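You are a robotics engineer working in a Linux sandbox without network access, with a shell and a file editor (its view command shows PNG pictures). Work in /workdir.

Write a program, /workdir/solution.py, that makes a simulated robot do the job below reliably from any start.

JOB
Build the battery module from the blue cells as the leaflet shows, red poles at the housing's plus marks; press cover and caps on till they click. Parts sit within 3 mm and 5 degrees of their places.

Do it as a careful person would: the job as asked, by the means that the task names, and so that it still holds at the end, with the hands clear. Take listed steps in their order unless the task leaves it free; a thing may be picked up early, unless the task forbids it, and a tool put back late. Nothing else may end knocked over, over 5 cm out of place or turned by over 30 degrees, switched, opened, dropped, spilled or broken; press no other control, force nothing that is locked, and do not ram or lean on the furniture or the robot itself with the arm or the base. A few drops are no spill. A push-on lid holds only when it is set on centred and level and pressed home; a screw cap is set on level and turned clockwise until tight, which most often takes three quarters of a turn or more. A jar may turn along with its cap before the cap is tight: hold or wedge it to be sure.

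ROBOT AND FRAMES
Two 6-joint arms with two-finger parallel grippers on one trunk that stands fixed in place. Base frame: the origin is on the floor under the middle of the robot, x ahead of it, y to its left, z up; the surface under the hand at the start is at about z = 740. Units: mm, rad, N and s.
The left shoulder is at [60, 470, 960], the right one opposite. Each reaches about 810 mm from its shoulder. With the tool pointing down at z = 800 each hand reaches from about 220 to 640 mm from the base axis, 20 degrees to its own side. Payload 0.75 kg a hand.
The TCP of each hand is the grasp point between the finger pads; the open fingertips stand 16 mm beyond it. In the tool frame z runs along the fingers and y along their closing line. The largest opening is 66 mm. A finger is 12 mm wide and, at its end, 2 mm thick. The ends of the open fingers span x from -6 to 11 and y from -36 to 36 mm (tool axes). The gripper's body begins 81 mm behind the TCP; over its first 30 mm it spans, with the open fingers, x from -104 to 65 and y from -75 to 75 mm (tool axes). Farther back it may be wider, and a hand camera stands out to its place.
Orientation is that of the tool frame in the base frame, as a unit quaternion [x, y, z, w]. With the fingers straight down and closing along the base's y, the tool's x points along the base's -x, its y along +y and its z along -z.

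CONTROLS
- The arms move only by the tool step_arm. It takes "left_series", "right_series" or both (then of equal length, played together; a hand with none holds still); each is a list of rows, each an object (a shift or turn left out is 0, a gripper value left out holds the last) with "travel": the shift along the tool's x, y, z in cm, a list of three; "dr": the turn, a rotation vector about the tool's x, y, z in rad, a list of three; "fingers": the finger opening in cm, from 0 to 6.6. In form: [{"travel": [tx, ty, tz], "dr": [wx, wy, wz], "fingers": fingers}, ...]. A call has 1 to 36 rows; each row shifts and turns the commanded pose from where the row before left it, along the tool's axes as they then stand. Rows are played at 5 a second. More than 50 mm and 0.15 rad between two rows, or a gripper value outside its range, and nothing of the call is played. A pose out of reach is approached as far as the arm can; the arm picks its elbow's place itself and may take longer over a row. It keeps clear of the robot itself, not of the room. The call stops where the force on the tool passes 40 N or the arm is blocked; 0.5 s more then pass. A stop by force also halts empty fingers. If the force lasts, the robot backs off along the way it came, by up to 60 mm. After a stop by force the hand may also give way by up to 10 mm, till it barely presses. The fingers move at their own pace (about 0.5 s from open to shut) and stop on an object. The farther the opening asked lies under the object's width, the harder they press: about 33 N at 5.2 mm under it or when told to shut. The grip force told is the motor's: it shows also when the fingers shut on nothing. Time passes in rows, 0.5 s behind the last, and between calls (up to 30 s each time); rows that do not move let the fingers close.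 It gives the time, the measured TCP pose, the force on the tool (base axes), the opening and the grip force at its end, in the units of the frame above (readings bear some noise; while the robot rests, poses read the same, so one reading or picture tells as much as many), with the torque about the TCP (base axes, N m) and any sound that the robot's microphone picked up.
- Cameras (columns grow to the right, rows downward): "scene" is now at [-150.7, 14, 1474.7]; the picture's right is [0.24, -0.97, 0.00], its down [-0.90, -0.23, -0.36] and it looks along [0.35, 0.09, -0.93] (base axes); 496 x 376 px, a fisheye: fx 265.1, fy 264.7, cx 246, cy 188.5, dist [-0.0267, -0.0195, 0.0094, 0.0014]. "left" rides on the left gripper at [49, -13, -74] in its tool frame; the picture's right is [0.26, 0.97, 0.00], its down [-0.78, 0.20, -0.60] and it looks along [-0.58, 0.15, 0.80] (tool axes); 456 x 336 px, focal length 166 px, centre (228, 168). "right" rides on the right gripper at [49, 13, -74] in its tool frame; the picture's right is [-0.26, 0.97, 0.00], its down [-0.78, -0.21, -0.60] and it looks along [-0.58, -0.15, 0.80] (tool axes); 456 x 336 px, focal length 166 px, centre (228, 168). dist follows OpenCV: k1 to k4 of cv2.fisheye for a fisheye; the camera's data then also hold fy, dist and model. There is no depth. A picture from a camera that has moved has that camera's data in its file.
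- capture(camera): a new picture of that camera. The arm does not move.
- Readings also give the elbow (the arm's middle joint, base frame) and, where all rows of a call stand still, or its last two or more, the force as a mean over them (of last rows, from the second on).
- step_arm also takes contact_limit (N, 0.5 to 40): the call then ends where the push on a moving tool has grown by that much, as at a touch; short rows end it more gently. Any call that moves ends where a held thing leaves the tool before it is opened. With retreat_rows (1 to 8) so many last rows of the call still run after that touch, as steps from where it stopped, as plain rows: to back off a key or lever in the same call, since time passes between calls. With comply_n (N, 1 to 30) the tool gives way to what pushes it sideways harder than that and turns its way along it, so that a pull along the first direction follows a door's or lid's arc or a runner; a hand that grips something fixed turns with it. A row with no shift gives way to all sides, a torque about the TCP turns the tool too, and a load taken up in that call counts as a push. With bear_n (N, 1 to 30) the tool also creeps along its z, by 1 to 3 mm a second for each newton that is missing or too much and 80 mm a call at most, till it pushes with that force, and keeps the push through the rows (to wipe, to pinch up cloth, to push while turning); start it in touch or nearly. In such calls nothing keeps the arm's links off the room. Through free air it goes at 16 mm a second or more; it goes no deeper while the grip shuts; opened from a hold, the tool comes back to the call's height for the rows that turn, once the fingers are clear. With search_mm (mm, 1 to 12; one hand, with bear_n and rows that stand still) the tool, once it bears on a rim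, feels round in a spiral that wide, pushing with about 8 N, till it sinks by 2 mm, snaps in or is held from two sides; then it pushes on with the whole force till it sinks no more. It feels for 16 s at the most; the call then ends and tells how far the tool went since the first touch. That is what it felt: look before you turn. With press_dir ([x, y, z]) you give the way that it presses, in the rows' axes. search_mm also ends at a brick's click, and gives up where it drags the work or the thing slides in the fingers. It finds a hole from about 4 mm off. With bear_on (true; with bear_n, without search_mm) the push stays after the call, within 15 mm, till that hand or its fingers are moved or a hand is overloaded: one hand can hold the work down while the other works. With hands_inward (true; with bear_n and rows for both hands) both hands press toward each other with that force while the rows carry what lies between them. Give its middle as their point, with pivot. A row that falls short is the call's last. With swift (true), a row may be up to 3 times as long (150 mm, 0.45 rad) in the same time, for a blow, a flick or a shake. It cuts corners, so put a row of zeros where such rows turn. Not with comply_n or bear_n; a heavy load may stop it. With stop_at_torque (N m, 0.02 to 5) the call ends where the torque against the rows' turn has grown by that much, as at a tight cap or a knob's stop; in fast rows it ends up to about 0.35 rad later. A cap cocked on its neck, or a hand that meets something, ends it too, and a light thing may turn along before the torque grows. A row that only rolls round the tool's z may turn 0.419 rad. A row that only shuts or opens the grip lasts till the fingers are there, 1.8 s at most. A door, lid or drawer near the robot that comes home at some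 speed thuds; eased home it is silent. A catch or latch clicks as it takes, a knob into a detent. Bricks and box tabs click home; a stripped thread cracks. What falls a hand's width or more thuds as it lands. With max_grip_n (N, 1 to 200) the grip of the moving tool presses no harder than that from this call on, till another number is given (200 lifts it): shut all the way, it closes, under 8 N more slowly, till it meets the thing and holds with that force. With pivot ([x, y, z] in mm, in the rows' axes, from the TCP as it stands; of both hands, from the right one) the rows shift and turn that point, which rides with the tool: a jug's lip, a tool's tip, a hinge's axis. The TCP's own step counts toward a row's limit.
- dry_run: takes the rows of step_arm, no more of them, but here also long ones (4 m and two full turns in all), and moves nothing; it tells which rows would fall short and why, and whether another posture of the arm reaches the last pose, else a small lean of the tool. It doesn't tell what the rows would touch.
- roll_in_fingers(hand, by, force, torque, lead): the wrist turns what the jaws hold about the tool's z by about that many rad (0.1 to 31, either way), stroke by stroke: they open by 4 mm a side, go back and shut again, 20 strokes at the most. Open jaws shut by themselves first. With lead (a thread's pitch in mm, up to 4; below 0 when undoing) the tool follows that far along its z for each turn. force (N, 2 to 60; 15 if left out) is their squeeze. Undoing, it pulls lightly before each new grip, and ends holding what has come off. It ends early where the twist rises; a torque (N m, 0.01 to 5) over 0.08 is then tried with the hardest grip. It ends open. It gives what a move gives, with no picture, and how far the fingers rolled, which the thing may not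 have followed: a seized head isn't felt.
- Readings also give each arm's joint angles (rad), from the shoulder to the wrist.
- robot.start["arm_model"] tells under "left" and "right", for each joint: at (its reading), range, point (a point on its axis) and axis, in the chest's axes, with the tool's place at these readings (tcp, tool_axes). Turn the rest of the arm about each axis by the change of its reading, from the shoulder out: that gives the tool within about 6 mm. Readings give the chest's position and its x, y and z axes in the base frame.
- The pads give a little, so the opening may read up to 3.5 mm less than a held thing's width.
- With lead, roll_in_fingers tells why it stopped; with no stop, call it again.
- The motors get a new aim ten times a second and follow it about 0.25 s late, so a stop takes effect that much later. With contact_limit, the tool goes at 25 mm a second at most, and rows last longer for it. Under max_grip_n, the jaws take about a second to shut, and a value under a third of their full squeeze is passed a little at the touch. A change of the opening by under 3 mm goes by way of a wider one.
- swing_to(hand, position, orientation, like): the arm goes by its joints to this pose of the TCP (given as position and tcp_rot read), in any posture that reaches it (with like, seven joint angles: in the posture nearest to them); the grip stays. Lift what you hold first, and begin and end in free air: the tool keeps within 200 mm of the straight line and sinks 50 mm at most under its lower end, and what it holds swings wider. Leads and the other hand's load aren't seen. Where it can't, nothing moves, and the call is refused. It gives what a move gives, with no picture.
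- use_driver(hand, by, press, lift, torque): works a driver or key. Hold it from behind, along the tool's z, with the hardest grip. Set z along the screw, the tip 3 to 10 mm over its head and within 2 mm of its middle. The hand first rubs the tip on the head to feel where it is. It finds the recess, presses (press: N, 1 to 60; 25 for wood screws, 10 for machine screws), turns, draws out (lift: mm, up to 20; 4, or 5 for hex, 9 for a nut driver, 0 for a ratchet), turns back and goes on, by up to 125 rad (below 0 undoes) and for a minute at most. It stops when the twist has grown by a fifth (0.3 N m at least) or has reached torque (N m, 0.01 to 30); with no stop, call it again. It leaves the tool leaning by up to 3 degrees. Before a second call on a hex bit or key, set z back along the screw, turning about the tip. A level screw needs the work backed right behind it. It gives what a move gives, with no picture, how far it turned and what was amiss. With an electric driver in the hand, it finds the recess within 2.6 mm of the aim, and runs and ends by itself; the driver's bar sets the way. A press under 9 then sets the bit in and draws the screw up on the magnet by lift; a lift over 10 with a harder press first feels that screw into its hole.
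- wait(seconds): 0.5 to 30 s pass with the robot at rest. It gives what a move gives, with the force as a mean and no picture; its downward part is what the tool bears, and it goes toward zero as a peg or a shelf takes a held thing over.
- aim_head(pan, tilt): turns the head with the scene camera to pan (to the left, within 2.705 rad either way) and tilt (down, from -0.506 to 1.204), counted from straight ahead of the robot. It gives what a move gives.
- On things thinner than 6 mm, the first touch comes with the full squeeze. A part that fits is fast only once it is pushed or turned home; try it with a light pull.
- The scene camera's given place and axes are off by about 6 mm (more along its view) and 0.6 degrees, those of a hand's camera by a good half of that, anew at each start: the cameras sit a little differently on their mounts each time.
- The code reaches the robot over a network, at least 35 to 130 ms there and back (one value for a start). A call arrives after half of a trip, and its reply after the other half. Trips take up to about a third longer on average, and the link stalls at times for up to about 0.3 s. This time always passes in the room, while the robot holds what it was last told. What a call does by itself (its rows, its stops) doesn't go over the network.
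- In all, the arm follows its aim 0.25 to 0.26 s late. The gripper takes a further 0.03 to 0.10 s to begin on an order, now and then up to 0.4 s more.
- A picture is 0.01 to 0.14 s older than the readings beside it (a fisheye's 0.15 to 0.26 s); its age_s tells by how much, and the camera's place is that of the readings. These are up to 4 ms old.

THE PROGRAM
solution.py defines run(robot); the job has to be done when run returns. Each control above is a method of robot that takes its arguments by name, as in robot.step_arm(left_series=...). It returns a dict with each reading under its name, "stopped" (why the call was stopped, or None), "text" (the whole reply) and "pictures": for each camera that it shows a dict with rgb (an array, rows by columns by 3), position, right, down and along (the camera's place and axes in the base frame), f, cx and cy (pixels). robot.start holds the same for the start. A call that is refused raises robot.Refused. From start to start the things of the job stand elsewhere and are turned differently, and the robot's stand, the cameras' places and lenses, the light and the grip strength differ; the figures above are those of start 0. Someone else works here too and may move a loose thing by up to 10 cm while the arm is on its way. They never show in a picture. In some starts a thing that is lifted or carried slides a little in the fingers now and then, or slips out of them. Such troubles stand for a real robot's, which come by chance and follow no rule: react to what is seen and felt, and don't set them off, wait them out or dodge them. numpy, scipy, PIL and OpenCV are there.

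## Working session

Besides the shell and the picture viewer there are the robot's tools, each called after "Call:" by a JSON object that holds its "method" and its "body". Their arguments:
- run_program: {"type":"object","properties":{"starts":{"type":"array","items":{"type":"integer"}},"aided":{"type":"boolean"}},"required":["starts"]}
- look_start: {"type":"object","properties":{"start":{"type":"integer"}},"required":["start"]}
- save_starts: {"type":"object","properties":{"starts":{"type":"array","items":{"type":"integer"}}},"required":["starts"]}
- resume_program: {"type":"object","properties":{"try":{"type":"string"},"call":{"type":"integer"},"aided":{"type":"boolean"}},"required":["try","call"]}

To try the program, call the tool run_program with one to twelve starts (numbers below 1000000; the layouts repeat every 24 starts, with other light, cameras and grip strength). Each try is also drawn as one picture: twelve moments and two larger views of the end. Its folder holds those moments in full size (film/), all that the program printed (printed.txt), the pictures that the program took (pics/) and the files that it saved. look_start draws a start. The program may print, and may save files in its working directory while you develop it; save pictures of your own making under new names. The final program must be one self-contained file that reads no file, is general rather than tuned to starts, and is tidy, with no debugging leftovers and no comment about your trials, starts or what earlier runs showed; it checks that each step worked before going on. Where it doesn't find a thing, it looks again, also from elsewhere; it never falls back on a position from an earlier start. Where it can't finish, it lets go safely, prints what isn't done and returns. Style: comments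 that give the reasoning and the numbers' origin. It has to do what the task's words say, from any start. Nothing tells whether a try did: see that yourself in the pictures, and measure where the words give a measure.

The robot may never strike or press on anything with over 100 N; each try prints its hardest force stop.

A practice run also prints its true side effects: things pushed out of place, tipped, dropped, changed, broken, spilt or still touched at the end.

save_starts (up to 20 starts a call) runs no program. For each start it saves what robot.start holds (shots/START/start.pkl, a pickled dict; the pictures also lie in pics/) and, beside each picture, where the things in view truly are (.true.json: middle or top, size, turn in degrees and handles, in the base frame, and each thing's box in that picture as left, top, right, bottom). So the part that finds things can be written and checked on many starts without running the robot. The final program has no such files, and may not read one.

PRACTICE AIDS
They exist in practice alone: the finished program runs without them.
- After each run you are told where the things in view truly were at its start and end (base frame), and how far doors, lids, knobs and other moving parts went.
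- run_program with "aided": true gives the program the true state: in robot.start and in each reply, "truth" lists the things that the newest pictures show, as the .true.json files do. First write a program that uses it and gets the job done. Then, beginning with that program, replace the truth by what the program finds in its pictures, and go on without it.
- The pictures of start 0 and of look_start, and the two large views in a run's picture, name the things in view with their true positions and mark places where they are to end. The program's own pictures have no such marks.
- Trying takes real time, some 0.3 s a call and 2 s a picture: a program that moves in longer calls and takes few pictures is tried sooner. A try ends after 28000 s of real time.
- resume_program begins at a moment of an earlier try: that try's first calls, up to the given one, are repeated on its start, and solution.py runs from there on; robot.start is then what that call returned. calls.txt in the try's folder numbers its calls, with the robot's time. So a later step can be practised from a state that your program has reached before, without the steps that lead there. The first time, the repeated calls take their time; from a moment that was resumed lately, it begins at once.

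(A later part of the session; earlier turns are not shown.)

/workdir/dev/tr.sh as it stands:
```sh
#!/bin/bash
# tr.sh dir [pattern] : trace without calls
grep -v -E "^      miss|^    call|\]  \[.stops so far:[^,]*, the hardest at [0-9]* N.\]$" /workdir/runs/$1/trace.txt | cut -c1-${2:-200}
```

Call:
{"method": "run_program", "body": {"starts": [197,202,214,215,194,192,195,199,200,204,205,207], "aided": true}}

```text
start 197: the program ran to its end; ended at 1261 s after 514 calls; force stops 0; side effects: none; picture: runs/021_start197/film.png
truly, at the start (base frame, mm): blue cell middle [341.0, 2.0, 791.0], turned 98.0 degrees; blue cell middle [395.0, 255.0, 797.0], turned -90.0 degrees; blue cell middle [483.0, 214.0, 797.0], turned -59.0 degrees; blue cell middle [648.0, 164.0, 791.0], turned 112.0 degrees; blue cell middle [573.0, 292.0, 797.0], turned -153.0 degrees; blue cell middle [555.0, 426.0, 753.0], turned -136.0 degrees; busbar carrier middle [577.0, -350.0, 761.0], turned -90.0 degrees; copper strap middle [499.0, -505.0, 745.0], turned 156.0 degrees; copper strap middle [457.0, -285.0, 745.0], turned -97.0 degrees; copper strap middle [379.0, -208.0, 745.0], turned 70.0 degrees; copper strap middle [311.0, -75.0, 745.0], turned 119.0 degrees; copper strap middle [368.0, -462.0, 745.0], turned 52.0 degrees; silver strap middle [397.0, -34.0, 745.0], turned 82.0 degrees; silver strap middle [381.0, -119.0, 745.0], turned 64.0 degrees; busbar cover middle [313.0, -286.0, 748.0], turned -91.0 degrees; red pole cap middle [609.0, -52.0, 750.0], turned -88.0 degrees
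truly, at the end (base frame, mm): blue cell middle [486.0, -95.0, 801.0], turned -90.0 degrees; blue cell middle [486.0, -35.0, 801.0], turned -90.0 degrees; blue cell middle [486.0, 25.0, 801.0], turned -90.0 degrees; blue cell middle [486.0, -5.0, 801.0], turned 90.0 degrees; blue cell middle [486.0, -65.0, 801.0], turned 90.0 degrees; blue cell middle [485.0, -125.0, 801.0], turned 90.0 degrees; busbar carrier middle [486.0, -51.0, 849.0], turned -91.0 degrees; busbar cover middle [486.0, -51.0, 852.0], turned 89.0 degrees; black pole cap middle [468.0, -156.0, 857.0], turned 132.0 degrees; mica strip middle [340.0, 665.0, 751.0], turned -89.0 degrees; mica strip middle [425.0, 665.0, 751.0], turned -89.0 degrees; end block middle [340.0, 840.0, 756.0], turned -90.0 degrees; mica strip middle [510.0, 665.0, 751.0], turned -89.0 degrees
The module is built.

start 202: the program ran to its end; ended at 951 s after 406 calls; force stops 0; side effects: none; picture: runs/021_start202/film.png
truly, at the start (base frame, mm): blue cell middle [428.0, 253.0, 797.0], turned -84.0 degrees; blue cell middle [515.0, 298.0, 797.0], turned 110.0 degrees; blue cell middle [453.0, 501.0, 791.0], turned 156.0 degrees; blue cell middle [687.0, 193.0, 753.0], turned -171.0 degrees; blue cell middle [683.0, 297.0, 791.0], turned 176.0 degrees; blue cell middle [598.0, 479.0, 753.0], turned -79.0 degrees; busbar carrier middle [398.0, -275.0, 749.0], turned -162.0 degrees; copper strap middle [434.0, -450.0, 745.0], turned -41.0 degrees; copper strap middle [403.0, -74.0, 745.0], turned -88.0 degrees; copper strap middle [451.0, -96.0, 745.0], turned -73.0 degrees; copper strap middle [589.0, -248.0, 745.0], turned 22.0 degrees; copper strap middle [373.0, -408.0, 745.0],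 turned 88.0 degrees; silver strap middle [551.0, -187.0, 745.0], turned 85.0 degrees; busbar cover middle [663.0, -97.0, 748.0], turned 85.0 degrees; red pole cap middle [411.0, 24.0, 750.0], turned -144.0 degrees; black pole cap middle [452.0, 145.0, 750.0], turned -22.0 degrees
truly, at the end (base frame, mm): blue cell middle [536.0, -45.0, 801.0], turned -90.0 degrees; blue cell middle [536.0, 44.0, 801.0], turned 90.0 degrees; blue cell middle [536.0, 74.0, 801.0], turned -90.0 degrees; blue cell middle [536.0, -75.0, 801.0], turned 90.0 degrees; blue cell middle [536.0, -15.0, 801.0], turned 90.0 degrees; blue cell middle [536.0, 14.0, 801.0], turned -90.0 degrees; busbar carrier middle [536.0, -2.0, 849.0], turned -91.0 degrees; silver strap middle [521.0, 89.0, 850.0], turned 88.0 degrees; busbar cover middle [536.0, -2.0, 852.0], turned 90.0 degrees; red pole cap middle [521.0, 104.0, 857.0], turned 117.0 degrees; black pole cap middle [519.0, -106.0, 857.0], turned 49.0 degrees; mica strip middle [390.0, 715.0, 751.0], turned -89.0 degrees; mica strip middle [475.0, 715.0, 751.0], turned -89.0 degrees
The module is built.

start 214: the program ran to its end; ended at 996 s after 417 calls; force stops 0; side effects: none; picture: runs/021_start214/film.png
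truly, at the start (base frame, mm): blue cell middle [468.0, 111.0, 793.0], turned 130.0 degrees; blue cell middle [301.0, 187.0, 791.0], turned -88.0 degrees; blue cell middle [274.0, 293.0, 753.0], turned 7.0 degrees; blue cell middle [569.0, 112.0, 794.0], turned -10.0 degrees; blue cell middle [566.0, 201.0, 797.0], turned -90.0 degrees; blue cell middle [535.0, 340.0, 797.0], turned -90.0 degrees; busbar carrier middle [312.0, -345.0, 749.0], turned -82.0 degrees; copper strap middle [403.0, -501.0, 745.0], turned -69.0 degrees; copper strap middle [544.0, -310.0, 745.0], turned -59.0 degrees; copper strap middle [363.0, -79.0, 745.0], turned -83.0 degrees; copper strap middle [347.0, -5.0, 745.0], turned 29.0 degrees; silver strap middle [331.0, -152.0, 745.0], turned -33.0 degrees; silver strap middle [384.0, -350.0, 745.0], turned -81.0 degrees; busbar cover middle [468.0, -300.0, 748.0], turned -82.0 degrees; red pole cap middle [412.0, -8.0, 750.0], turned 28.0 degrees; black pole cap middle [299.0, -56.0, 750.0], turned 56.0 degrees
truly, at the end (base frame, mm): blue cell middle [485.0, -66.0, 801.0], turned 90.0 degrees; blue cell middle [485.0, 24.0, 801.0], turned -90.0 degrees; blue cell middle [486.0, -126.0, 801.0], turned 90.0 degrees; blue cell middle [485.0, -5.0, 801.0], turned 90.0 degrees; blue cell middle [485.0, -95.0, 801.0], turned -90.0 degrees; blue cell middle [485.0, -36.0, 801.0], turned -90.0 degrees; busbar carrier middle [486.0, -51.0, 849.0], turned -90.0 degrees; silver strap middle [470.0, 38.0, 850.0], turned -91.0 degrees; busbar cover middle [486.0, -51.0, 852.0], turned -90.0 degrees; red pole cap middle [470.0, 54.0, 857.0], turned -68.0 degrees; black pole cap middle [469.0, -156.0, 857.0], turned -120.0 degrees; mica strip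 middle [340.0, 665.0, 751.0], turned -89.0 degrees; mica strip middle [425.0, 665.0, 751.0], turned -89.0 degrees; end block middle [340.0, 840.0, 756.0], turned -90.0 degrees
The module is built.

start 215: the program ran to its end; ended at 987 s after 410 calls; force stops 0; side effects: none; picture: runs/021_start215/film.png
truly, at the start (base frame, mm): blue cell middle [449.0, 298.0, 797.0], turned 40.0 degrees; blue cell middle [454.0, 382.0, 797.0], turned 154.0 degrees; blue cell middle [420.0, 500.0, 791.0], turned -82.0 degrees; blue cell middle [593.0, 179.0, 791.0], turned -21.0 degrees; blue cell middle [635.0, 299.0, 791.0], turned 88.0 degrees; blue cell middle [755.0, 309.0, 791.0], turned 109.0 degrees; busbar carrier middle [335.0, -109.0, 756.0], turned -90.0 degrees; copper strap middle [317.0, -332.0, 745.0], turned -31.0 degrees; copper strap middle [374.0, -264.0, 745.0], turned -22.0 degrees; copper strap middle [358.0, -408.0, 745.0], turned 52.0 degrees; copper strap middle [360.0, -111.0, 745.0], turned 92.0 degrees; silver strap middle [589.0, -108.0, 745.0], turned 177.0 degrees; silver strap middle [361.0, 97.0, 745.0], turned -38.0 degrees; busbar cover middle [475.0, -192.0, 748.0], turned -87.0 degrees; red pole cap middle [406.0, -183.0, 750.0], turned 109.0 degrees; black pole cap middle [277.0, -121.0, 750.0], turned 81.0 degrees
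truly, at the end (base frame, mm): blue cell middle [485.0, 125.0, 801.0], turned -91.0 degrees; blue cell middle [485.0, 4.0, 801.0], turned -90.0 degrees; blue cell middle [485.0, 64.0, 801.0], turned -90.0 degrees; blue cell middle [485.0, 34.0, 801.0], turned 90.0 degrees; blue cell middle [485.0, 94.0, 801.0], turned 90.0 degrees; blue cell middle [485.0, -26.0, 801.0], turned 90.0 degrees; busbar carrier middle [485.0, 50.0, 849.0], turned -89.0 degrees; silver strap middle [469.0, 140.0, 850.0], turned 93.0 degrees; busbar cover middle [485.0, 50.0, 852.0], turned -89.0 degrees; red pole cap middle [467.0, 155.0, 857.0], turned 129.0 degrees; mica strip middle [340.0, 765.0, 751.0], turned -89.0 degrees; mica strip middle [425.0, 765.0, 751.0], turned -89.0 degrees
The module is built.

start 194: the program ran to its end; ended at 974 s after 425 calls; force stops 0; side effects: none; picture: runs/021_start194/film.png
truly, at the start (base frame, mm): blue cell middle [395.0, 170.0, 797.0], turned -90.0 degrees; blue cell middle [395.0, 255.0, 797.0], turned -90.0 degrees; blue cell middle [410.0, 433.0, 753.0], turned 72.0 degrees; blue cell middle [637.0, 221.0, 791.0], turned 44.0 degrees; blue cell middle [535.0, 255.0, 797.0], turned 90.0 degrees; blue cell middle [642.0, 327.0, 753.0], turned 16.0 degrees; busbar carrier middle [346.0, -142.0, 751.0], turned -92.0 degrees; copper strap middle [345.0, -441.0, 745.0], turned 105.0 degrees; copper strap middle [555.0, -190.0, 745.0], turned 67.0 degrees; copper strap middle [634.0, -376.0, 745.0], turned 76.0 degrees; copper strap middle [387.0, -165.0, 745.0], turned -170.0 degrees; copper strap middle [339.0, -12.0, 745.0], turned 49.0 degrees; silver strap middle [480.0, -206.0, 745.0], turned -159.0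 degrees; silver strap middle [391.0, -103.0, 745.0], turned -67.0 degrees; busbar cover middle [490.0, -377.0, 748.0], turned -79.0 degrees; red pole cap middle [276.0, -231.0, 750.0], turned -84.0 degrees
truly, at the end (base frame, mm): blue cell middle [485.0, 25.0, 801.0], turned -90.0 degrees; blue cell middle [486.0, -34.0, 801.0], turned -89.0 degrees; blue cell middle [486.0, -4.0, 801.0], turned 90.0 degrees; blue cell middle [486.0, -64.0, 801.0], turned 90.0 degrees; blue cell middle [486.0, -94.0, 801.0], turned -90.0 degrees; blue cell middle [485.0, -124.0, 801.0], turned 90.0 degrees; busbar carrier middle [486.0, -50.0, 849.0], turned -90.0 degrees; copper strap middle [501.0, -109.0, 850.0], turned 89.0 degrees; busbar cover middle [486.0, -50.0, 852.0], turned -90.0 degrees; mica strip middle [340.0, 665.0, 751.0], turned -89.0 degrees; mica strip middle [425.0, 665.0, 751.0], turned -90.0 degrees; end block middle [340.0, 840.0, 756.0], turned -90.0 degrees
The module is built.

start 192: the program ran to its end; ended at 853 s after 358 calls; force stops 0; side effects: none; picture: runs/021_start192/film.png
truly, at the start (base frame, mm): blue cell middle [395.0, 269.0, 794.0], turned -140.0 degrees; blue cell middle [400.0, 365.0, 797.0], turned 28.0 degrees; blue cell middle [345.0, 490.0, 797.0], turned 90.0 degrees; blue cell middle [529.0, 227.0, 791.0], turned -114.0 degrees; blue cell middle [485.0, 405.0, 797.0], turned 90.0 degrees; blue cell middle [637.0, 462.0, 791.0], turned -175.0 degrees; busbar carrier middle [474.0, -289.0, 760.0], turned -9.0 degrees; copper strap middle [419.0, -342.0, 745.0], turned -74.0 degrees; copper strap middle [450.0, -103.0, 745.0], turned -71.0 degrees; copper strap middle [295.0, 60.0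, 745.0], turned 172.0 degrees; copper strap middle [291.0, 20.0, 745.0], turned 158.0 degrees; copper strap middle [320.0, 233.0, 745.0], turned -69.0 degrees; silver strap middle [347.0, -30.0, 745.0], turned -95.0 degrees; silver strap middle [580.0, 55.0, 745.0], turned 95.0 degrees; busbar cover middle [274.0, -326.0, 748.0], turned 98.0 degrees; black pole cap middle [399.0, -89.0, 750.0], turned 105.0 degrees
truly, at the end (base frame, mm): blue cell middle [436.0, 25.0, 801.0], turned 90.0 degrees; blue cell middle [436.0, 115.0, 801.0], turned -89.0 degrees; blue cell middle [435.0, 175.0, 801.0], turned -90.0 degrees; blue cell middle [436.0, 145.0, 801.0], turned 90.0 degrees; blue cell middle [436.0, 55.0, 801.0], turned -90.0 degrees; blue cell middle [436.0, 85.0, 801.0], turned 91.0 degrees; busbar carrier middle [435.0, 101.0, 849.0], turned -89.0 degrees; copper strap middle [451.0, 159.0, 850.0], turned 91.0 degrees; silver strap middle [418.0, 190.0, 850.0], turned 92.0 degrees; busbar cover middle [435.0, 101.0, 852.0], turned 91.0 degrees; red pole cap middle [417.0, 205.0, 857.0], turned 97.0 degrees; black pole cap middle [422.0, -5.0, 857.0], turned 81.0 degrees; mica strip middle [290.0, 815.0, 751.0], turned -89.0 degrees; mica strip middle [375.0, 815.0, 751.0], turned -90.0 degrees
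The module is built.

start 195: the program ran to its end; ended at 804 s after 353 calls; force stops 0; side effects: none; picture: runs/021_start195/film.png
truly, at the start (base frame, mm): blue cell middle [352.0, 292.0, 791.0], turned 132.0 degrees; blue cell middle [395.0, 455.0, 797.0], turned -90.0 degrees; blue cell middle [322.0, 602.0, 791.0], turned -141.0 degrees; blue cell middle [602.0, 336.0, 791.0], turned -34.0 degrees; blue cell middle [477.0, 423.0, 797.0], turned -63.0 degrees; blue cell middle [653.0, 535.0, 791.0], turned 112.0 degrees; busbar carrier middle [581.0, -122.0, 761.0], turned 83.0 degrees; copper strap middle [616.0, 152.0, 745.0], turned 92.0 degrees; copper strap middle [328.0, 35.0, 745.0], turned 33.0 degrees; copper strap middle [339.0, -144.0, 745.0], turned -62.0 degrees; copper strap middle [544.0, -116.0, 745.0], turned -81.0 degrees; silver strap middle [358.0, -79.0, 745.0], turned -50.0 degrees; silver strap middle [583.0, 78.0, 745.0], turned -112.0 degrees; busbar cover middle [464.0, -119.0, 748.0], turned -83.0 degrees; red pole cap middle [566.0, 271.0, 750.0], turned -91.0 degrees; black pole cap middle [607.0, 250.0, 750.0], turned 33.0 degrees
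truly, at the end (base frame, mm): blue cell middle [486.0, 165.0, 801.0], turned -90.0 degrees; blue cell middle [486.0, 195.0, 801.0], turned 91.0 degrees; blue cell middle [486.0, 105.0, 801.0], turned -90.0 degrees; blue cell middle [486.0, 135.0, 801.0], turned 90.0 degrees; blue cell middle [486.0, 224.0, 801.0], turned -90.0 degrees; blue cell middle [486.0, 75.0, 801.0], turned 90.0 degrees; busbar carrier middle [486.0, 149.0, 849.0], turned -89.0 degrees; silver strap middle [470.0, 59.0, 850.0], turned -90.0 degrees; silver strap middle [469.0, 239.0, 850.0], turned -89.0 degrees; busbar cover middle [486.0, 149.0, 852.0], turned -90.0 degrees; red pole cap middle [469.0, 253.0, 857.0], turned -60.0 degrees; black pole cap middle [471.0, 43.0, 857.0], turned 28.0 degrees
The module is built.

start 199: the program ran to its end; ended at 1019 s after 403 calls; force stops 0; side effects: none; picture: runs/021_start199/film.png
truly, at the start (base frame, mm): blue cell middle [244.0, 228.0, 753.0], turned -85.0 degrees; blue cell middle [395.0, 267.0, 797.0], turned -45.0 degrees; blue cell middle [375.0, 470.0, 791.0], turned 74.0 degrees; blue cell middle [592.0, 162.0, 753.0], turned 170.0 degrees; blue cell middle [639.0, 227.0, 791.0], turned -3.0 degrees; blue cell middle [589.0, 341.0, 791.0], turned 98.0 degrees; busbar carrier middle [554.0, -83.0, 749.0], turned 89.0 degrees; copper strap middle [298.0, -265.0, 745.0], turned -73.0 degrees; copper strap middle [603.0, -336.0, 745.0], turned 130.0 degrees; copper strap middle [292.0, -382.0, 745.0], turned 39.0 degrees; copper strap middle [479.0, -255.0, 745.0], turned 78.0 degrees; copper strap middle [282.0, -154.0, 745.0], turned 180.0 degrees; silver strap middle [447.0, -379.0, 745.0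], turned -162.0 degrees; busbar cover middle [404.0, -247.0, 748.0], turned -76.0 degrees; red pole cap middle [341.0, 153.0, 750.0], turned 178.0 degrees; black pole cap middle [268.0, -8.0, 750.0], turned 11.0 degrees
truly, at the end (base frame, mm): blue cell middle [435.0, -74.0, 801.0], turned 90.0 degrees; blue cell middle [436.0, 45.0, 801.0], turned 90.0 degrees; blue cell middle [435.0, 76.0, 801.0], turned -90.0 degrees; blue cell middle [435.0, -15.0, 801.0], turned 90.0 degrees; blue cell middle [435.0, 15.0, 801.0], turned -90.0 degrees; blue cell middle [435.0, -44.0, 801.0], turned -90.0 degrees; busbar carrier middle [434.0, 0.0, 849.0], turned -90.0 degrees; silver strap middle [418.0, 90.0, 850.0], turned 89.0 degrees; busbar cover middle [434.0, 0.0, 852.0], turned -90.0 degrees; red pole cap middle [419.0, 105.0, 857.0], turned 176.0 degrees; black pole cap middle [417.0, -105.0, 857.0], turned -76.0 degrees; mica strip middle [290.0, 715.0, 751.0], turned -89.0 degrees; mica strip middle [375.0, 715.0, 751.0], turned -89.0 degrees; mica strip middle [460.0, 715.0, 751.0], turned -89.0 degrees
The module is built.

start 200: the program ran to its end; ended at 989 s after 413 calls; force stops 0; side effects: none; picture: runs/021_start200/film.png
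truly, at the start (base frame, mm): blue cell middle [325.0, 216.0, 791.0], turned 25.0 degrees; blue cell middle [445.0, 396.0, 797.0], turned 66.0 degrees; blue cell middle [396.0, 532.0, 791.0], turned 118.0 degrees; blue cell middle [608.0, 154.0, 791.0], turned -89.0 degrees; blue cell middle [559.0, 391.0, 797.0], turned 72.0 degrees; blue cell middle [614.0, 459.0, 791.0], turned 21.0 degrees; busbar carrier middle [331.0, -33.0, 749.0], turned 89.0 degrees; copper strap middle [383.0, -207.0, 745.0], turned 1.0 degrees; copper strap middle [388.0, -23.0, 745.0], turned 59.0 degrees; copper strap middle [561.0, -231.0, 745.0], turned 167.0 degrees; copper strap middle [372.0, -279.0, 745.0], turned -62.0 degrees; copper strap middle [499.0, -346.0, 745.0], turned -137.0 degrees; silver strap middle [317.0, -196.0, 745.0], turned -166.0 degrees; silver strap middle [414.0, -386.0, 745.0], turned -43.0 degrees; busbar cover middle [467.0, -197.0, 748.0], turned -85.0 degrees; red pole cap middle [329.0, 112.0, 750.0], turned -124.0 degrees
truly, at the end (base frame, mm): blue cell middle [486.0, 35.0, 801.0], turned 90.0 degrees; blue cell middle [486.0, 65.0, 801.0], turned -90.0 degrees; blue cell middle [485.0, 5.0, 801.0], turned -90.0 degrees; blue cell middle [485.0, -25.0, 801.0], turned 90.0 degrees; blue cell middle [485.0, 95.0, 801.0], turned 90.0 degrees; blue cell middle [485.0, 125.0, 801.0], turned -90.0 degrees; busbar carrier middle [485.0, 51.0, 849.0], turned -91.0 degrees; silver strap middle [468.0, -40.0, 850.0], turned -90.0 degrees; busbar cover middle [485.0, 51.0, 852.0], turned -90.0 degrees; black pole cap middle [467.0, -54.0, 857.0], turned -72.0 degrees; mica strip middle [340.0, 765.0, 751.0], turned -89.0 degrees; mica strip middle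 [425.0, 765.0, 751.0], turned -90.0 degrees
The module is built.

start 204: the program ran to its end; ended at 880 s after 357 calls; force stops 0; side effects: none; picture: runs/021_start204/film.png
truly, at the start (base frame, mm): blue cell middle [371.0, 114.0, 794.0], turned -159.0 degrees; blue cell middle [321.0, 264.0, 794.0], turned -73.0 degrees; blue cell middle [414.0, 292.0, 797.0], turned 103.0 degrees; blue cell middle [535.0, 170.0, 797.0], turned -90.0 degrees; blue cell middle [535.0, 255.0, 797.0], turned 90.0 degrees; blue cell middle [528.0, 303.0, 797.0], turned -82.0 degrees; busbar carrier middle [541.0, -327.0, 761.0], turned 90.0 degrees; copper strap middle [401.0, -463.0, 745.0], turned 134.0 degrees; copper strap middle [633.0, -224.0, 745.0], turned -100.0 degrees; copper strap middle [457.0, -512.0, 745.0], turned -133.0 degrees; silver strap middle [367.0, 40.0, 745.0], turned -171.0 degrees; silver strap middle [374.0, -91.0, 745.0], turned -66.0 degrees; busbar cover middle [388.0, -302.0, 748.0], turned -107.0 degrees; red pole cap middle [397.0, -6.0, 750.0], turned -85.0 degrees; black pole cap middle [617.0, 153.0, 750.0], turned 45.0 degrees; module housing middle [485.0, -50.0, 793.0], turned -90.0 degrees
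truly, at the end (base frame, mm): blue cell middle [486.0, 25.0, 801.0], turned -90.0 degrees; blue cell middle [486.0, -95.0, 801.0], turned -90.0 degrees; blue cell middle [486.0, -35.0, 801.0], turned -90.0 degrees; blue cell middle [486.0, -125.0, 801.0], turned 90.0 degrees; blue cell middle [485.0, -6.0, 801.0], turned 90.0 degrees; blue cell middle [486.0, -66.0, 801.0], turned 90.0 degrees; busbar carrier middle [486.0, -51.0, 849.0], turned -90.0 degrees; silver strap middle [470.0, -140.0, 850.0], turned -91.0 degrees; busbar cover middle [486.0, -51.0, 852.0], turned 90.0 degrees; black pole cap middle [469.0, -156.0, 857.0], turned -73.0 degrees; mica strip middle [340.0, 665.0, 751.0], turned -89.0 degrees; mica strip middle [425.0, 665.0, 751.0], turned -90.0 degrees; end block middle [340.0, 840.0, 756.0], turned -90.0 degrees; mica strip middle [510.0, 665.0, 751.0], turned -89.0 degrees
The module is built.

start 205: the program ran to its end; ended at 570 s after 202 calls; force stops 0; side effects: none; picture: runs/021_start205/film.png
truly, at the start (base frame, mm): blue cell middle [342.0, 115.0, 759.0], turned -175.0 degrees; blue cell middle [316.0, 249.0, 791.0], turned 134.0 degrees; blue cell middle [460.0, 333.0, 797.0], turned -19.0 degrees; blue cell middle [540.0, 146.0, 783.0], turned -120.0 degrees; blue cell middle [535.0, 305.0, 797.0], turned 90.0 degrees; blue cell middle [535.0, 390.0, 797.0], turned -90.0 degrees; busbar carrier middle [566.0, -319.0, 761.0], turned -87.0 degrees; copper strap middle [372.0, 120.0, 745.0], turned -177.0 degrees; copper strap middle [393.0, -311.0, 745.0], turned -34.0 degrees; copper strap middle [326.0, -463.0, 745.0], turned -177.0 degrees; copper strap middle [340.0, 25.0, 745.0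], turned 55.0 degrees; copper strap middle [406.0, -409.0, 745.0], turned -20.0 degrees; silver strap middle [396.0, -245.0, 745.0], turned 80.0 degrees; silver strap middle [323.0, -201.0, 745.0], turned -128.0 degrees; busbar cover middle [483.0, -252.0, 748.0], turned -89.0 degrees; red pole cap middle [576.0, 42.0, 750.0], turned 5.0 degrees
truly, at the end (base frame, mm): blue cell middle [485.0, -46.0, 801.0], turned -90.0 degrees; blue cell middle [485.0, 74.0, 801.0], turned -90.0 degrees; blue cell middle [484.0, 45.0, 801.0], turned 90.0 degrees; blue cell middle [626.0, 90.0, 753.0], turned -159.0 degrees; blue cell middle [484.0, -16.0, 801.0], turned 90.0 degrees; blue cell middle [484.0, 14.0, 801.0], turned -90.0 degrees; busbar carrier middle [566.0, -319.0, 761.0], turned -87.0 degrees; copper strap middle [393.0, -311.0, 745.0], turned -34.0 degrees; copper strap middle [326.0, -463.0, 745.0], turned -177.0 degrees; copper strap middle [406.0, -409.0, 745.0], turned -20.0 degrees; silver strap middle [396.0, -245.0, 745.0], turned 80.0 degrees; busbar cover middle [483.0, -252.0, 748.0], turned -89.0 degrees; black pole cap middle [398.0, -66.0, 750.0], turned -151.0 degrees; mica strip middle [340.0, 715.0, 751.0], turned -89.0 degrees; mica strip middle [425.0, 715.0, 751.0], turned -90.0 degrees
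Not done: cell, carrier, copper strap, copper strap, copper strap, copper strap, copper strap, silver strap, silver strap, cover, red cap, black cap

start 207: the program ran to its end; ended at 789 s after 348 calls; force stops 0; side effects: none; picture: runs/021_start207/film.png
truly, at the start (base frame, mm): blue cell middle [390.0, 263.0, 797.0], turned -128.0 degrees; blue cell middle [245.0, 408.0, 753.0], turned -167.0 degrees; blue cell middle [403.0, 418.0, 797.0], turned -26.0 degrees; blue cell middle [485.0, 320.0, 797.0], turned -90.0 degrees; blue cell middle [526.0, 461.0, 797.0], turned 98.0 degrees; blue cell middle [629.0, 477.0, 791.0], turned -19.0 degrees; busbar carrier middle [527.0, -200.0, 761.0], turned -90.0 degrees; copper strap middle [444.0, -108.0, 745.0], turned -153.0 degrees; copper strap middle [386.0, -185.0, 745.0], turned 78.0 degrees; copper strap middle [322.0, 25.0, 745.0], turned -171.0 degrees; copper strap middle [539.0, 42.0, 745.0], turned 138.0 degrees; copper strap middle [251.0, 27.0, 745.0], turned 103.0 degrees; silver strap middle [316.0, 128.0, 745.0], turned 119.0 degrees; silver strap middle [296.0, -37.0, 745.0], turned -104.0 degrees; busbar cover middle [333.0, -321.0, 748.0], turned -56.0 degrees; red pole cap middle [591.0, 211.0, 750.0], turned -162.0 degrees
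truly, at the end (base frame, mm): blue cell middle [435.0, 85.0, 801.0], turned 90.0 degrees; blue cell middle [435.0, 25.0, 801.0], turned 90.0 degrees; blue cell middle [435.0, 115.0, 801.0], turned -90.0 degrees; blue cell middle [435.0, 145.0, 801.0], turned 90.0 degrees; blue cell middle [435.0, 175.0, 801.0], turned -90.0 degrees; blue cell middle [435.0, 55.0, 801.0], turned -90.0 degrees; busbar carrier middle [435.0, 99.0, 849.0], turned -90.0 degrees; silver strap middle [419.0, 9.0, 850.0], turned -92.0 degrees; busbar cover middle [435.0, 99.0, 852.0], turned -90.0 degrees; black pole cap middle [419.0, -6.0, 857.0], turned 30.0 degrees; mica strip middle [290.0, 815.0, 751.0], turned -89.0 degrees; mica strip middle [375.0, 815.0, 751.0], turned -89.0 degrees
The module is built.
```

```bash
cd /workdir; dev/tr.sh 021_start205 200 | grep -nE "Setback|UNEXPL|SEARCHED|ROOM|LEG|searched|END|ok=False|DOUBT" | head -80
```

```text
2: ROOM red cap [578.  49. 750.] up1.00 left cost 15.2 home False stop [372. 443.] rough True w15 lean 27
7: LEG cell [316. 253. 790.] up1.00 left cost 2.1 home True stop None rough False w56 lean 12
18: LEG cell [535. 397. 797.] up1.00 left cost 0.7 home True stop None rough False w56 lean 30
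29: LEG cell [345. 120. 759.] up-0.03 right cost 1.9 home True stop None rough False w56 lean 55
40: LEG cell [461. 339. 796.] up1.00 left cost 2.3 home True stop None rough False w56 lean 22
51: LEG cell [536. 312. 796.] up1.00 left cost 4.6 home True stop None rough False w56 lean 29
62: LEG cell [542. 153. 783.] up0.68 left cost 8.1 home False stop [ 387. -118.] rough False w56 lean 2
65:Setback: stopped in row 7 (left hand): the held thing left the tool; the commanded pose is now the measured one
66:SEARCHED cell [535.9 136.8   0. ] -> [([630.0, 97.0, 754.0], np.float64(-0.07))]  true [-91. 142.   7.] yaw -69 tilt 90 err [1.2 0.5 0.8]
67: LEG cell [630.  97. 754.] up-0.07 left cost 172.7 home False stop None rough True w57 lean 33
69:Setback: the cell lies otherwise than was thought
70: LEG cell [629.  96. 754.] up-0.03 left cost inf home False stop [658. 366.] rough False w56 lean 17
71:Setback: the cell can't be reached
72:SEARCHED cell [629.3  96.4 754.2] -> [([630.0, 97.0, 754.0], np.float64(0.04))]  true [-91. 142.   7.] yaw -69 tilt 90 err [1.2 0.6 0.9]
73: LEG cell [630.  97. 754.] up0.04 left cost 167.3 home False stop None rough True w57 lean 31
75:Setback: the cell lies otherwise than was thought
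76: LEG cell [629.  97. 753.] up0.01 left cost inf home False stop [689. 398.] rough False w56 lean 14
77:Setback: the cell can't be reached
78:SEARCHED cell [629.1  96.9 753.5] -> [([629.0, 96.0, 754.0], np.float64(0.01))]  true [-91. 142.   7.] yaw -69 tilt 90 err [ 1.5 -0.2  1.6]
79: LEG cell [629.  96. 754.] up0.01 left cost inf home False stop [675. 394.] rough False w56 lean 14
80:Setback: the cell can't be reached
81:SEARCHED cell [629.   96.3 754.4] -> [([629.0, 97.0, 754.0], np.float64(-0.01))]  true [-91. 142.   7.] yaw -69 tilt 90 err [ 0.7 -0.4  1.4]
82: LEG cell [629.  97. 754.] up-0.01 left cost inf home False stop [677. 364.] rough False w56 lean 15
83:Setback: the cell can't be reached
84:SEARCHED cell [628.8  97.1 754.2] -> [([630.0, 97.0, 753.0], np.float64(-0.01))]  true [-91. 142.   7.] yaw -69 tilt 90 err [ 0.7  0.6 -0.3]
85: LEG cell [630.  97. 753.] up-0.01 left cost inf home False stop [ 360. -107.] rough False w56 lean 15
86:Setback: the cell can't be reached
87:SEARCHED cell [629.7  97.1 752.6] -> [([629.0, 96.0, 753.0], np.float64(0.03))]  true [-91. 142.   7.] yaw -69 tilt 90 err [ 1.3 -0.3  0.3]
88: LEG cell [629.  96. 753.] up0.03 left cost inf home False stop [655. 381.] rough False w56 lean 13
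89:Setback: the cell can't be reached
90:SEARCHED cell [628.8  96.4 753.1] -> [([628.0, 97.0, 755.0], np.float64(-0.01))]  true [-91. 142.   7.] yaw -69 tilt 90 err [ 0.3 -0.9  1.6]
92:END cpu 118 calls 202
```

View /workdir/runs/021_start205/film.png

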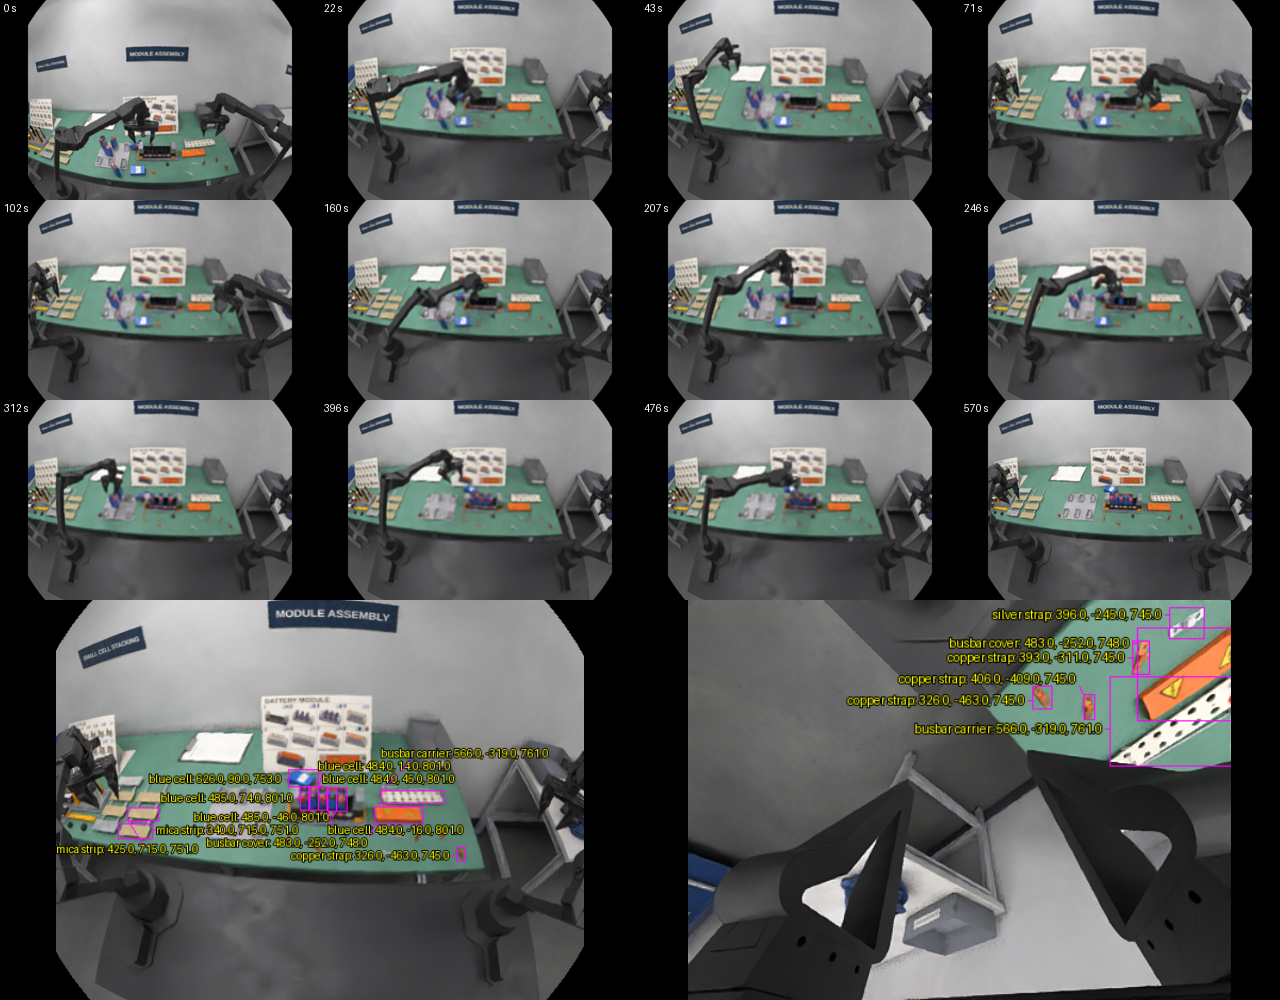

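```bash
cd /workdir; ls runs/021_start205/*.pkl | tail -30; cat dev/snap.py; cat dev/t23.py; dev/tr.sh 021_start205 200 | sed -n 60,72p
```

```text
runs/021_start205/snap009.pkl
runs/021_start205/snap010.pkl
runs/021_start205/snap011.pkl
runs/021_start205/snap012.pkl
runs/021_start205/snap013.pkl
runs/021_start205/snap014.pkl
runs/021_start205/snap015.pkl
runs/021_start205/snap016.pkl
runs/021_start205/snap017.pkl
runs/021_start205/snap018.pkl
runs/021_start205/snap019.pkl
runs/021_start205/snap020.pkl
runs/021_start205/snap021.pkl
runs/021_start205/snap022.pkl
runs/021_start205/snap023.pkl
runs/021_start205/snap024.pkl
runs/021_start205/snap025.pkl
runs/021_start205/snap026.pkl
runs/021_start205/snap027.pkl
runs/021_start205/snap028.pkl
runs/021_start205/snap029.pkl
runs/021_start205/snap030.pkl
runs/021_start205/snap031.pkl
runs/021_start205/snap032.pkl
runs/021_start205/snap033.pkl
runs/021_start205/snap034.pkl
runs/021_start205/snap035.pkl
runs/021_start205/snap036.pkl
runs/021_start205/snap037.pkl
runs/021_start205/survey.pkl
import pickle,glob
from sol import *
np.set_printoptions(precision=1,suppress=True,linewidth=190)
KIND={k.name:k for k in FIXTURES+PARTS}
NAME = {'blue cell': CELL, 'module housing': HOUSING, 'busbar carrier': CARRIER, 'copper strap': COPPER_STRAP, 'silver strap': SILVER_STRAP, 'busbar cover': COVER, 'red pole cap': RED_CAP, 'black pole cap': BLACK_CAP}
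def world_of(s):
    w=World();w.things=[Thing(KIND[n],p,sl,h,b) for n,p,sl,h,b in s['things']];w.errors={k:v.copy() for k,v in s['errors'].items()};w.mounts=dict(s['mounts']);w.seen_at=dict(s['seen_at']);w.covariance=s['cov'].copy();w.mat=Shape([(s['mat'],MAT)]);return w
def load(f):
    s=pickle.load(open(f,'rb'));w=world_of(s);d=dict(s['data']);d['rgb']=cv2.imdecode(d['rgb'],1)
    pal=Palette();pal.mat,pal.level=s['palette'];p=Picture(s['side'],d,pal,s['reply']);w.place_camera(p)
    return s,w,p,w.things[s['part']]
def error(s,w,p,part):
    c=[t for t in s['truth'] if NAME.get(t['name']) is part.kind]
    if not c: return np.full(3,np.nan),np.full(3,np.nan)
    pose=w.tool(p.camera,p.joints)@part.pose if part.hand else part.pose
    m=apply(inv(w.housing.pose)@pose,part.kind.shape.middle[None])[0]
    H=shift((*s['H']['centre'][:2],746))@turn(Z,s['H']['yaw']*DEG)
    q=apply(inv(H),np.array([t['centre'] for t in c],float));i=np.linalg.norm(q-m,axis=1).argmin()
    return q[i],m-q[i]
def overlay(w,p,k=2,fingers=True):
    im=cv2.resize(p.rgb,None,fx=k,fy=k,interpolation=cv2.INTER_CUBIC);sc=w.scene(p)
    for i in list(range(len(w.things)))+([len(sc)-2,len(sc)-1] if fingers else []):
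        for u in p.project(apply(sc[i][1],p.outline(sc,i)[0])): cv2.circle(im,tuple(np.round(((u+.5)*k-.5)*4).astype(int)),3,(255,255,0) if i<len(w.things) else (255,0,0),-1,cv2.LINE_AA,2)
    return im
from tplan import *
import sol
extra=pinches(grid([0],[0],(45,70)),np.add.outer((90,270),np.arange(-30,31,10)).ravel(),range(0,100,10),31,58,3,(-7,0,7),True)
for n in range(48,72):
    w=world(n)
    for c in w.all_of(CELL):
        rel=Relief([t for t in w.things if t is c or t.kind is not CELL and 0==0 and t is not c and True][:0]+[t for t in w.things if t.kind is not CELL])
        o=[]
        for g in GRASPS[CELL]+[extra]:
            sn=10*~passes(c,g) if g.rough else 0
            o.append(min((effort(w,rel,s,g,c.pose[None])[:,0]+sn).min() for s in SIDES))
        if min(o[:3])>4: print(n,c.middle.round(),'up %.2f'%c.pose[2,2],np.array(o))
    look#34 cell held=False ok=True pres 1.05 agree 0.88 d [-1.1  0.5 -0.1] [-0.1  0.7  0.2] true [15.  0. 55.] yaw 0 tilt 0 err [ 1.4  0.3 -0.3]
   misfit 0.23 [-2.2 -1.   0.2]
 LEG cell [542. 153. 783.] up0.68 left cost 8.1 home False stop [ 387. -118.] rough False w56 lean 2
    look#35 cell held=False ok=True pres 1.56 agree 0.72 d [ 0.4  0.4 -0.1] [ 0.3 -0.1  0. ] true [-147.   56.   37.] yaw -30 tilt 47 err [-0.  -0.2 -0.6]
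    CALL#149 t379 l n7  gap0.0 F[ 6 -4  1] stopped in row 7 (left hand): the held thing left the tool; the commanded pose is now the measured one ['stopped in row 7 (left hand):the held thing left the
Setback: stopped in row 7 (left hand): the held thing left the tool; the commanded pose is now the measured one
SEARCHED cell [535.9 136.8   0. ] -> [([630.0, 97.0, 754.0], np.float64(-0.07))]  true [-91. 142.   7.] yaw -69 tilt 90 err [1.2 0.5 0.8]
 LEG cell [630.  97. 754.] up-0.07 left cost 172.7 home False stop None rough True w57 lean 33
    look#36 cell held=False ok=True pres 1.81 agree 0.79 d [-1.8 -0.7  0.4] [-1.   2.6  0.1] true [-91. 142.   7.] yaw -69 tilt 90 err [1.5 0.2 1.3]
Setback: the cell lies otherwise than was thought
 LEG cell [629.  96. 754.] up-0.03 left cost inf home False stop [658. 366.] rough False w56 lean 17
Setback: the cell can't be reached
SEARCHED cell [629.3  96.4 754.2] -> [([630.0, 97.0, 754.0], np.float64(0.04))]  true [-91. 142.   7.] yaw -69 tilt 90 err [1.2 0.6 0.9]
```

```bash
cd /workdir; for s in 197 202 214 215 194 192 195 199 200 204 207; do echo "== $s"; dev/tr.sh 021_start$s 170 | grep -E "Setback|UNEXPL|SEARCHED|searched|END|ok=False|DOUBT"; done
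```

```text
== 197
Setback: stopped in row 7 (left hand): the held thing left the tool; the commanded pose is now the measured one
SEARCHED cell [388.9 265.9   0. ] -> [([549.0, 428.0, 752.0], np.float64(-0.0)), ([642.0, 166.0, 790.0], np.float64(1.0)), ([336.0, 3.0, 790.0], np.float64(1.0)), ([567.0
Setback: stopped in row 7 (left hand): the held thing left the tool; the commanded pose is now the measured one
SEARCHED cell [565.5 292.2   0. ] -> [([548.0, 428.0, 753.0], np.float64(-0.0)), ([642.0, 166.0, 790.0], np.float64(1.0)), ([639.0, 308.0, 756.0], np.float64(-0.06))]  tr
Setback: the fingers don't get down to the cell
Setback: the fingers don't get down to the cell
Setback: stopped in row 9 (right hand): the held thing left the tool; the commanded pose is now the measured one
SEARCHED cell [390.   21.3   0. ] -> [([641.0, 308.0, 753.0], np.float64(0.01)), ([414.0, -74.0, 758.0], np.float64(0.06))]  true [ 25. -66.  11.] yaw -90 tilt 90 err [-0
Setback: the carrier does not sit in its place
Setback: the fingers don't get down to the copper strap
Setback: the fingers don't get down to the copper strap
    look#117 silver strap held=False ok=False pres -0.68 agree 0.01/0.00/-1.00/-1.00 d [0. 0. 0.] [0. 0. 0.] 
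Setback: the silver strap is not where it was
SEARCHED silver strap [ 373.1 -122.9  757.9] -> [([362.0, -203.0, 745.0], np.float64(1.0))]  true [ 154. -118.   -1.] yaw -38 tilt 0 err [ 0.4 -0.5  0.1]
END cpu 174 calls 514
== 202
END cpu 135 calls 406
== 214
Setback: stopped in row 7 (left hand): the held thing left the tool; the commanded pose is now the measured one
SEARCHED cell [614.4 352.7   0. ] -> [([571.0, 117.0, 793.0], np.float64(0.99)), ([275.0, 297.0, 752.0], np.float64(0.01)), ([558.0, 419.0, 756.0], np.float64(-0.05))]  t
Setback: the cell lies otherwise than was thought
   searched [-1.5 -1.2  0.8]
   searched [12.7 -4.1  1.4]
END cpu 142 calls 417
== 215
Setback: the fingers don't get down to the copper strap
Setback: the cell does not sit in its place
Setback: the carrier lies otherwise than was thought
SEARCHED copper strap None -> [([363.0, -48.0, 745.0], np.float64(1.0))]  true [ 105. -123.   -1.] yaw -18 tilt 0 err [ 0.1 -0.2  0.3]
END cpu 141 calls 410
== 194
Setback: the cell does not go into its place
Setback: the copper strap does not sit in its place
END cpu 148 calls 425
== 192
Setback: stopped in row 7 (left hand): the held thing left the tool; the commanded pose is now the measured one
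SEARCHED cell [527.6 229.7   0. ] -> [([396.0, 372.0, 796.0], np.float64(1.0)), ([633.0, 471.0, 789.0], np.float64(1.0)), ([392.0, 275.0, 793.0], np.float64(0.99)), ([481
Setback: the cell does not sit in its place
Setback: stopped in row 7 (right hand): the held thing left the tool; the commanded pose is now the measured one
SEARCHED cover [ 280.6 -355.9    0. ] -> [([276.0, -321.0, 748.0], np.float64(1.0))]  true [ 427. -161.    2.] yaw 8 tilt 0 err [-0.8  1.7 -0.8]
END cpu 127 calls 358
== 195
END cpu 121 calls 353
== 199
   searched [-2.3  1.   1.4]
    look#88 silver strap held=True ok=False pres 0.06 agree 0.33/0.33/0.03/0.16 d [0. 0. 0.] [0. 0. 0.] true [-90. -14. 104.] yaw -1 tilt 1 err [-0.2 -0.6 -0.5]
Setback: the silver strap doesn't sit in the hand as it should
   searched [ 2.2 -5.   6.9]
    look#97 silver strap held=True ok=False pres 0.11 agree 0.12/0.10/0.17/0.06 d [0. 0. 0.] [0. 0. 0.] true [-77. -16. 138.] yaw -5 tilt 14 err [-24.3   9.9  -3.8]
Setback: the silver strap doesn't sit in the hand as it should
END cpu 141 calls 403
== 200
   searched [1.5 2.2 2.1]
Setback: the fingers shut to 0.0 mm, not on the silver strap
    look#83 silver strap held=False ok=False pres -0.68 agree 0.00/0.00/-1.00/-1.00 d [0. 0. 0.] [0. 0. 0.] true [-90. -17. 104.] yaw -1 tilt 1 err [ 336.3 -151.4 -104.6]
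Setback: the silver strap is not where it was
SEARCHED silver strap [ 329.2 -197.5  757.7] -> [([363.0, -110.0, 745.0], np.float64(1.0))]  true [ 159. -128.   -1.] yaw 44 tilt 0 err [-1.1 -0.6  0.4]
Setback: the silver strap does not sit in its place
   searched [-2.9 -4.7 11.1]
Setback: something is in the way of the left hand
END cpu 131 calls 413
== 204
END cpu 131 calls 357
== 207
END cpu 124 calls 348
```

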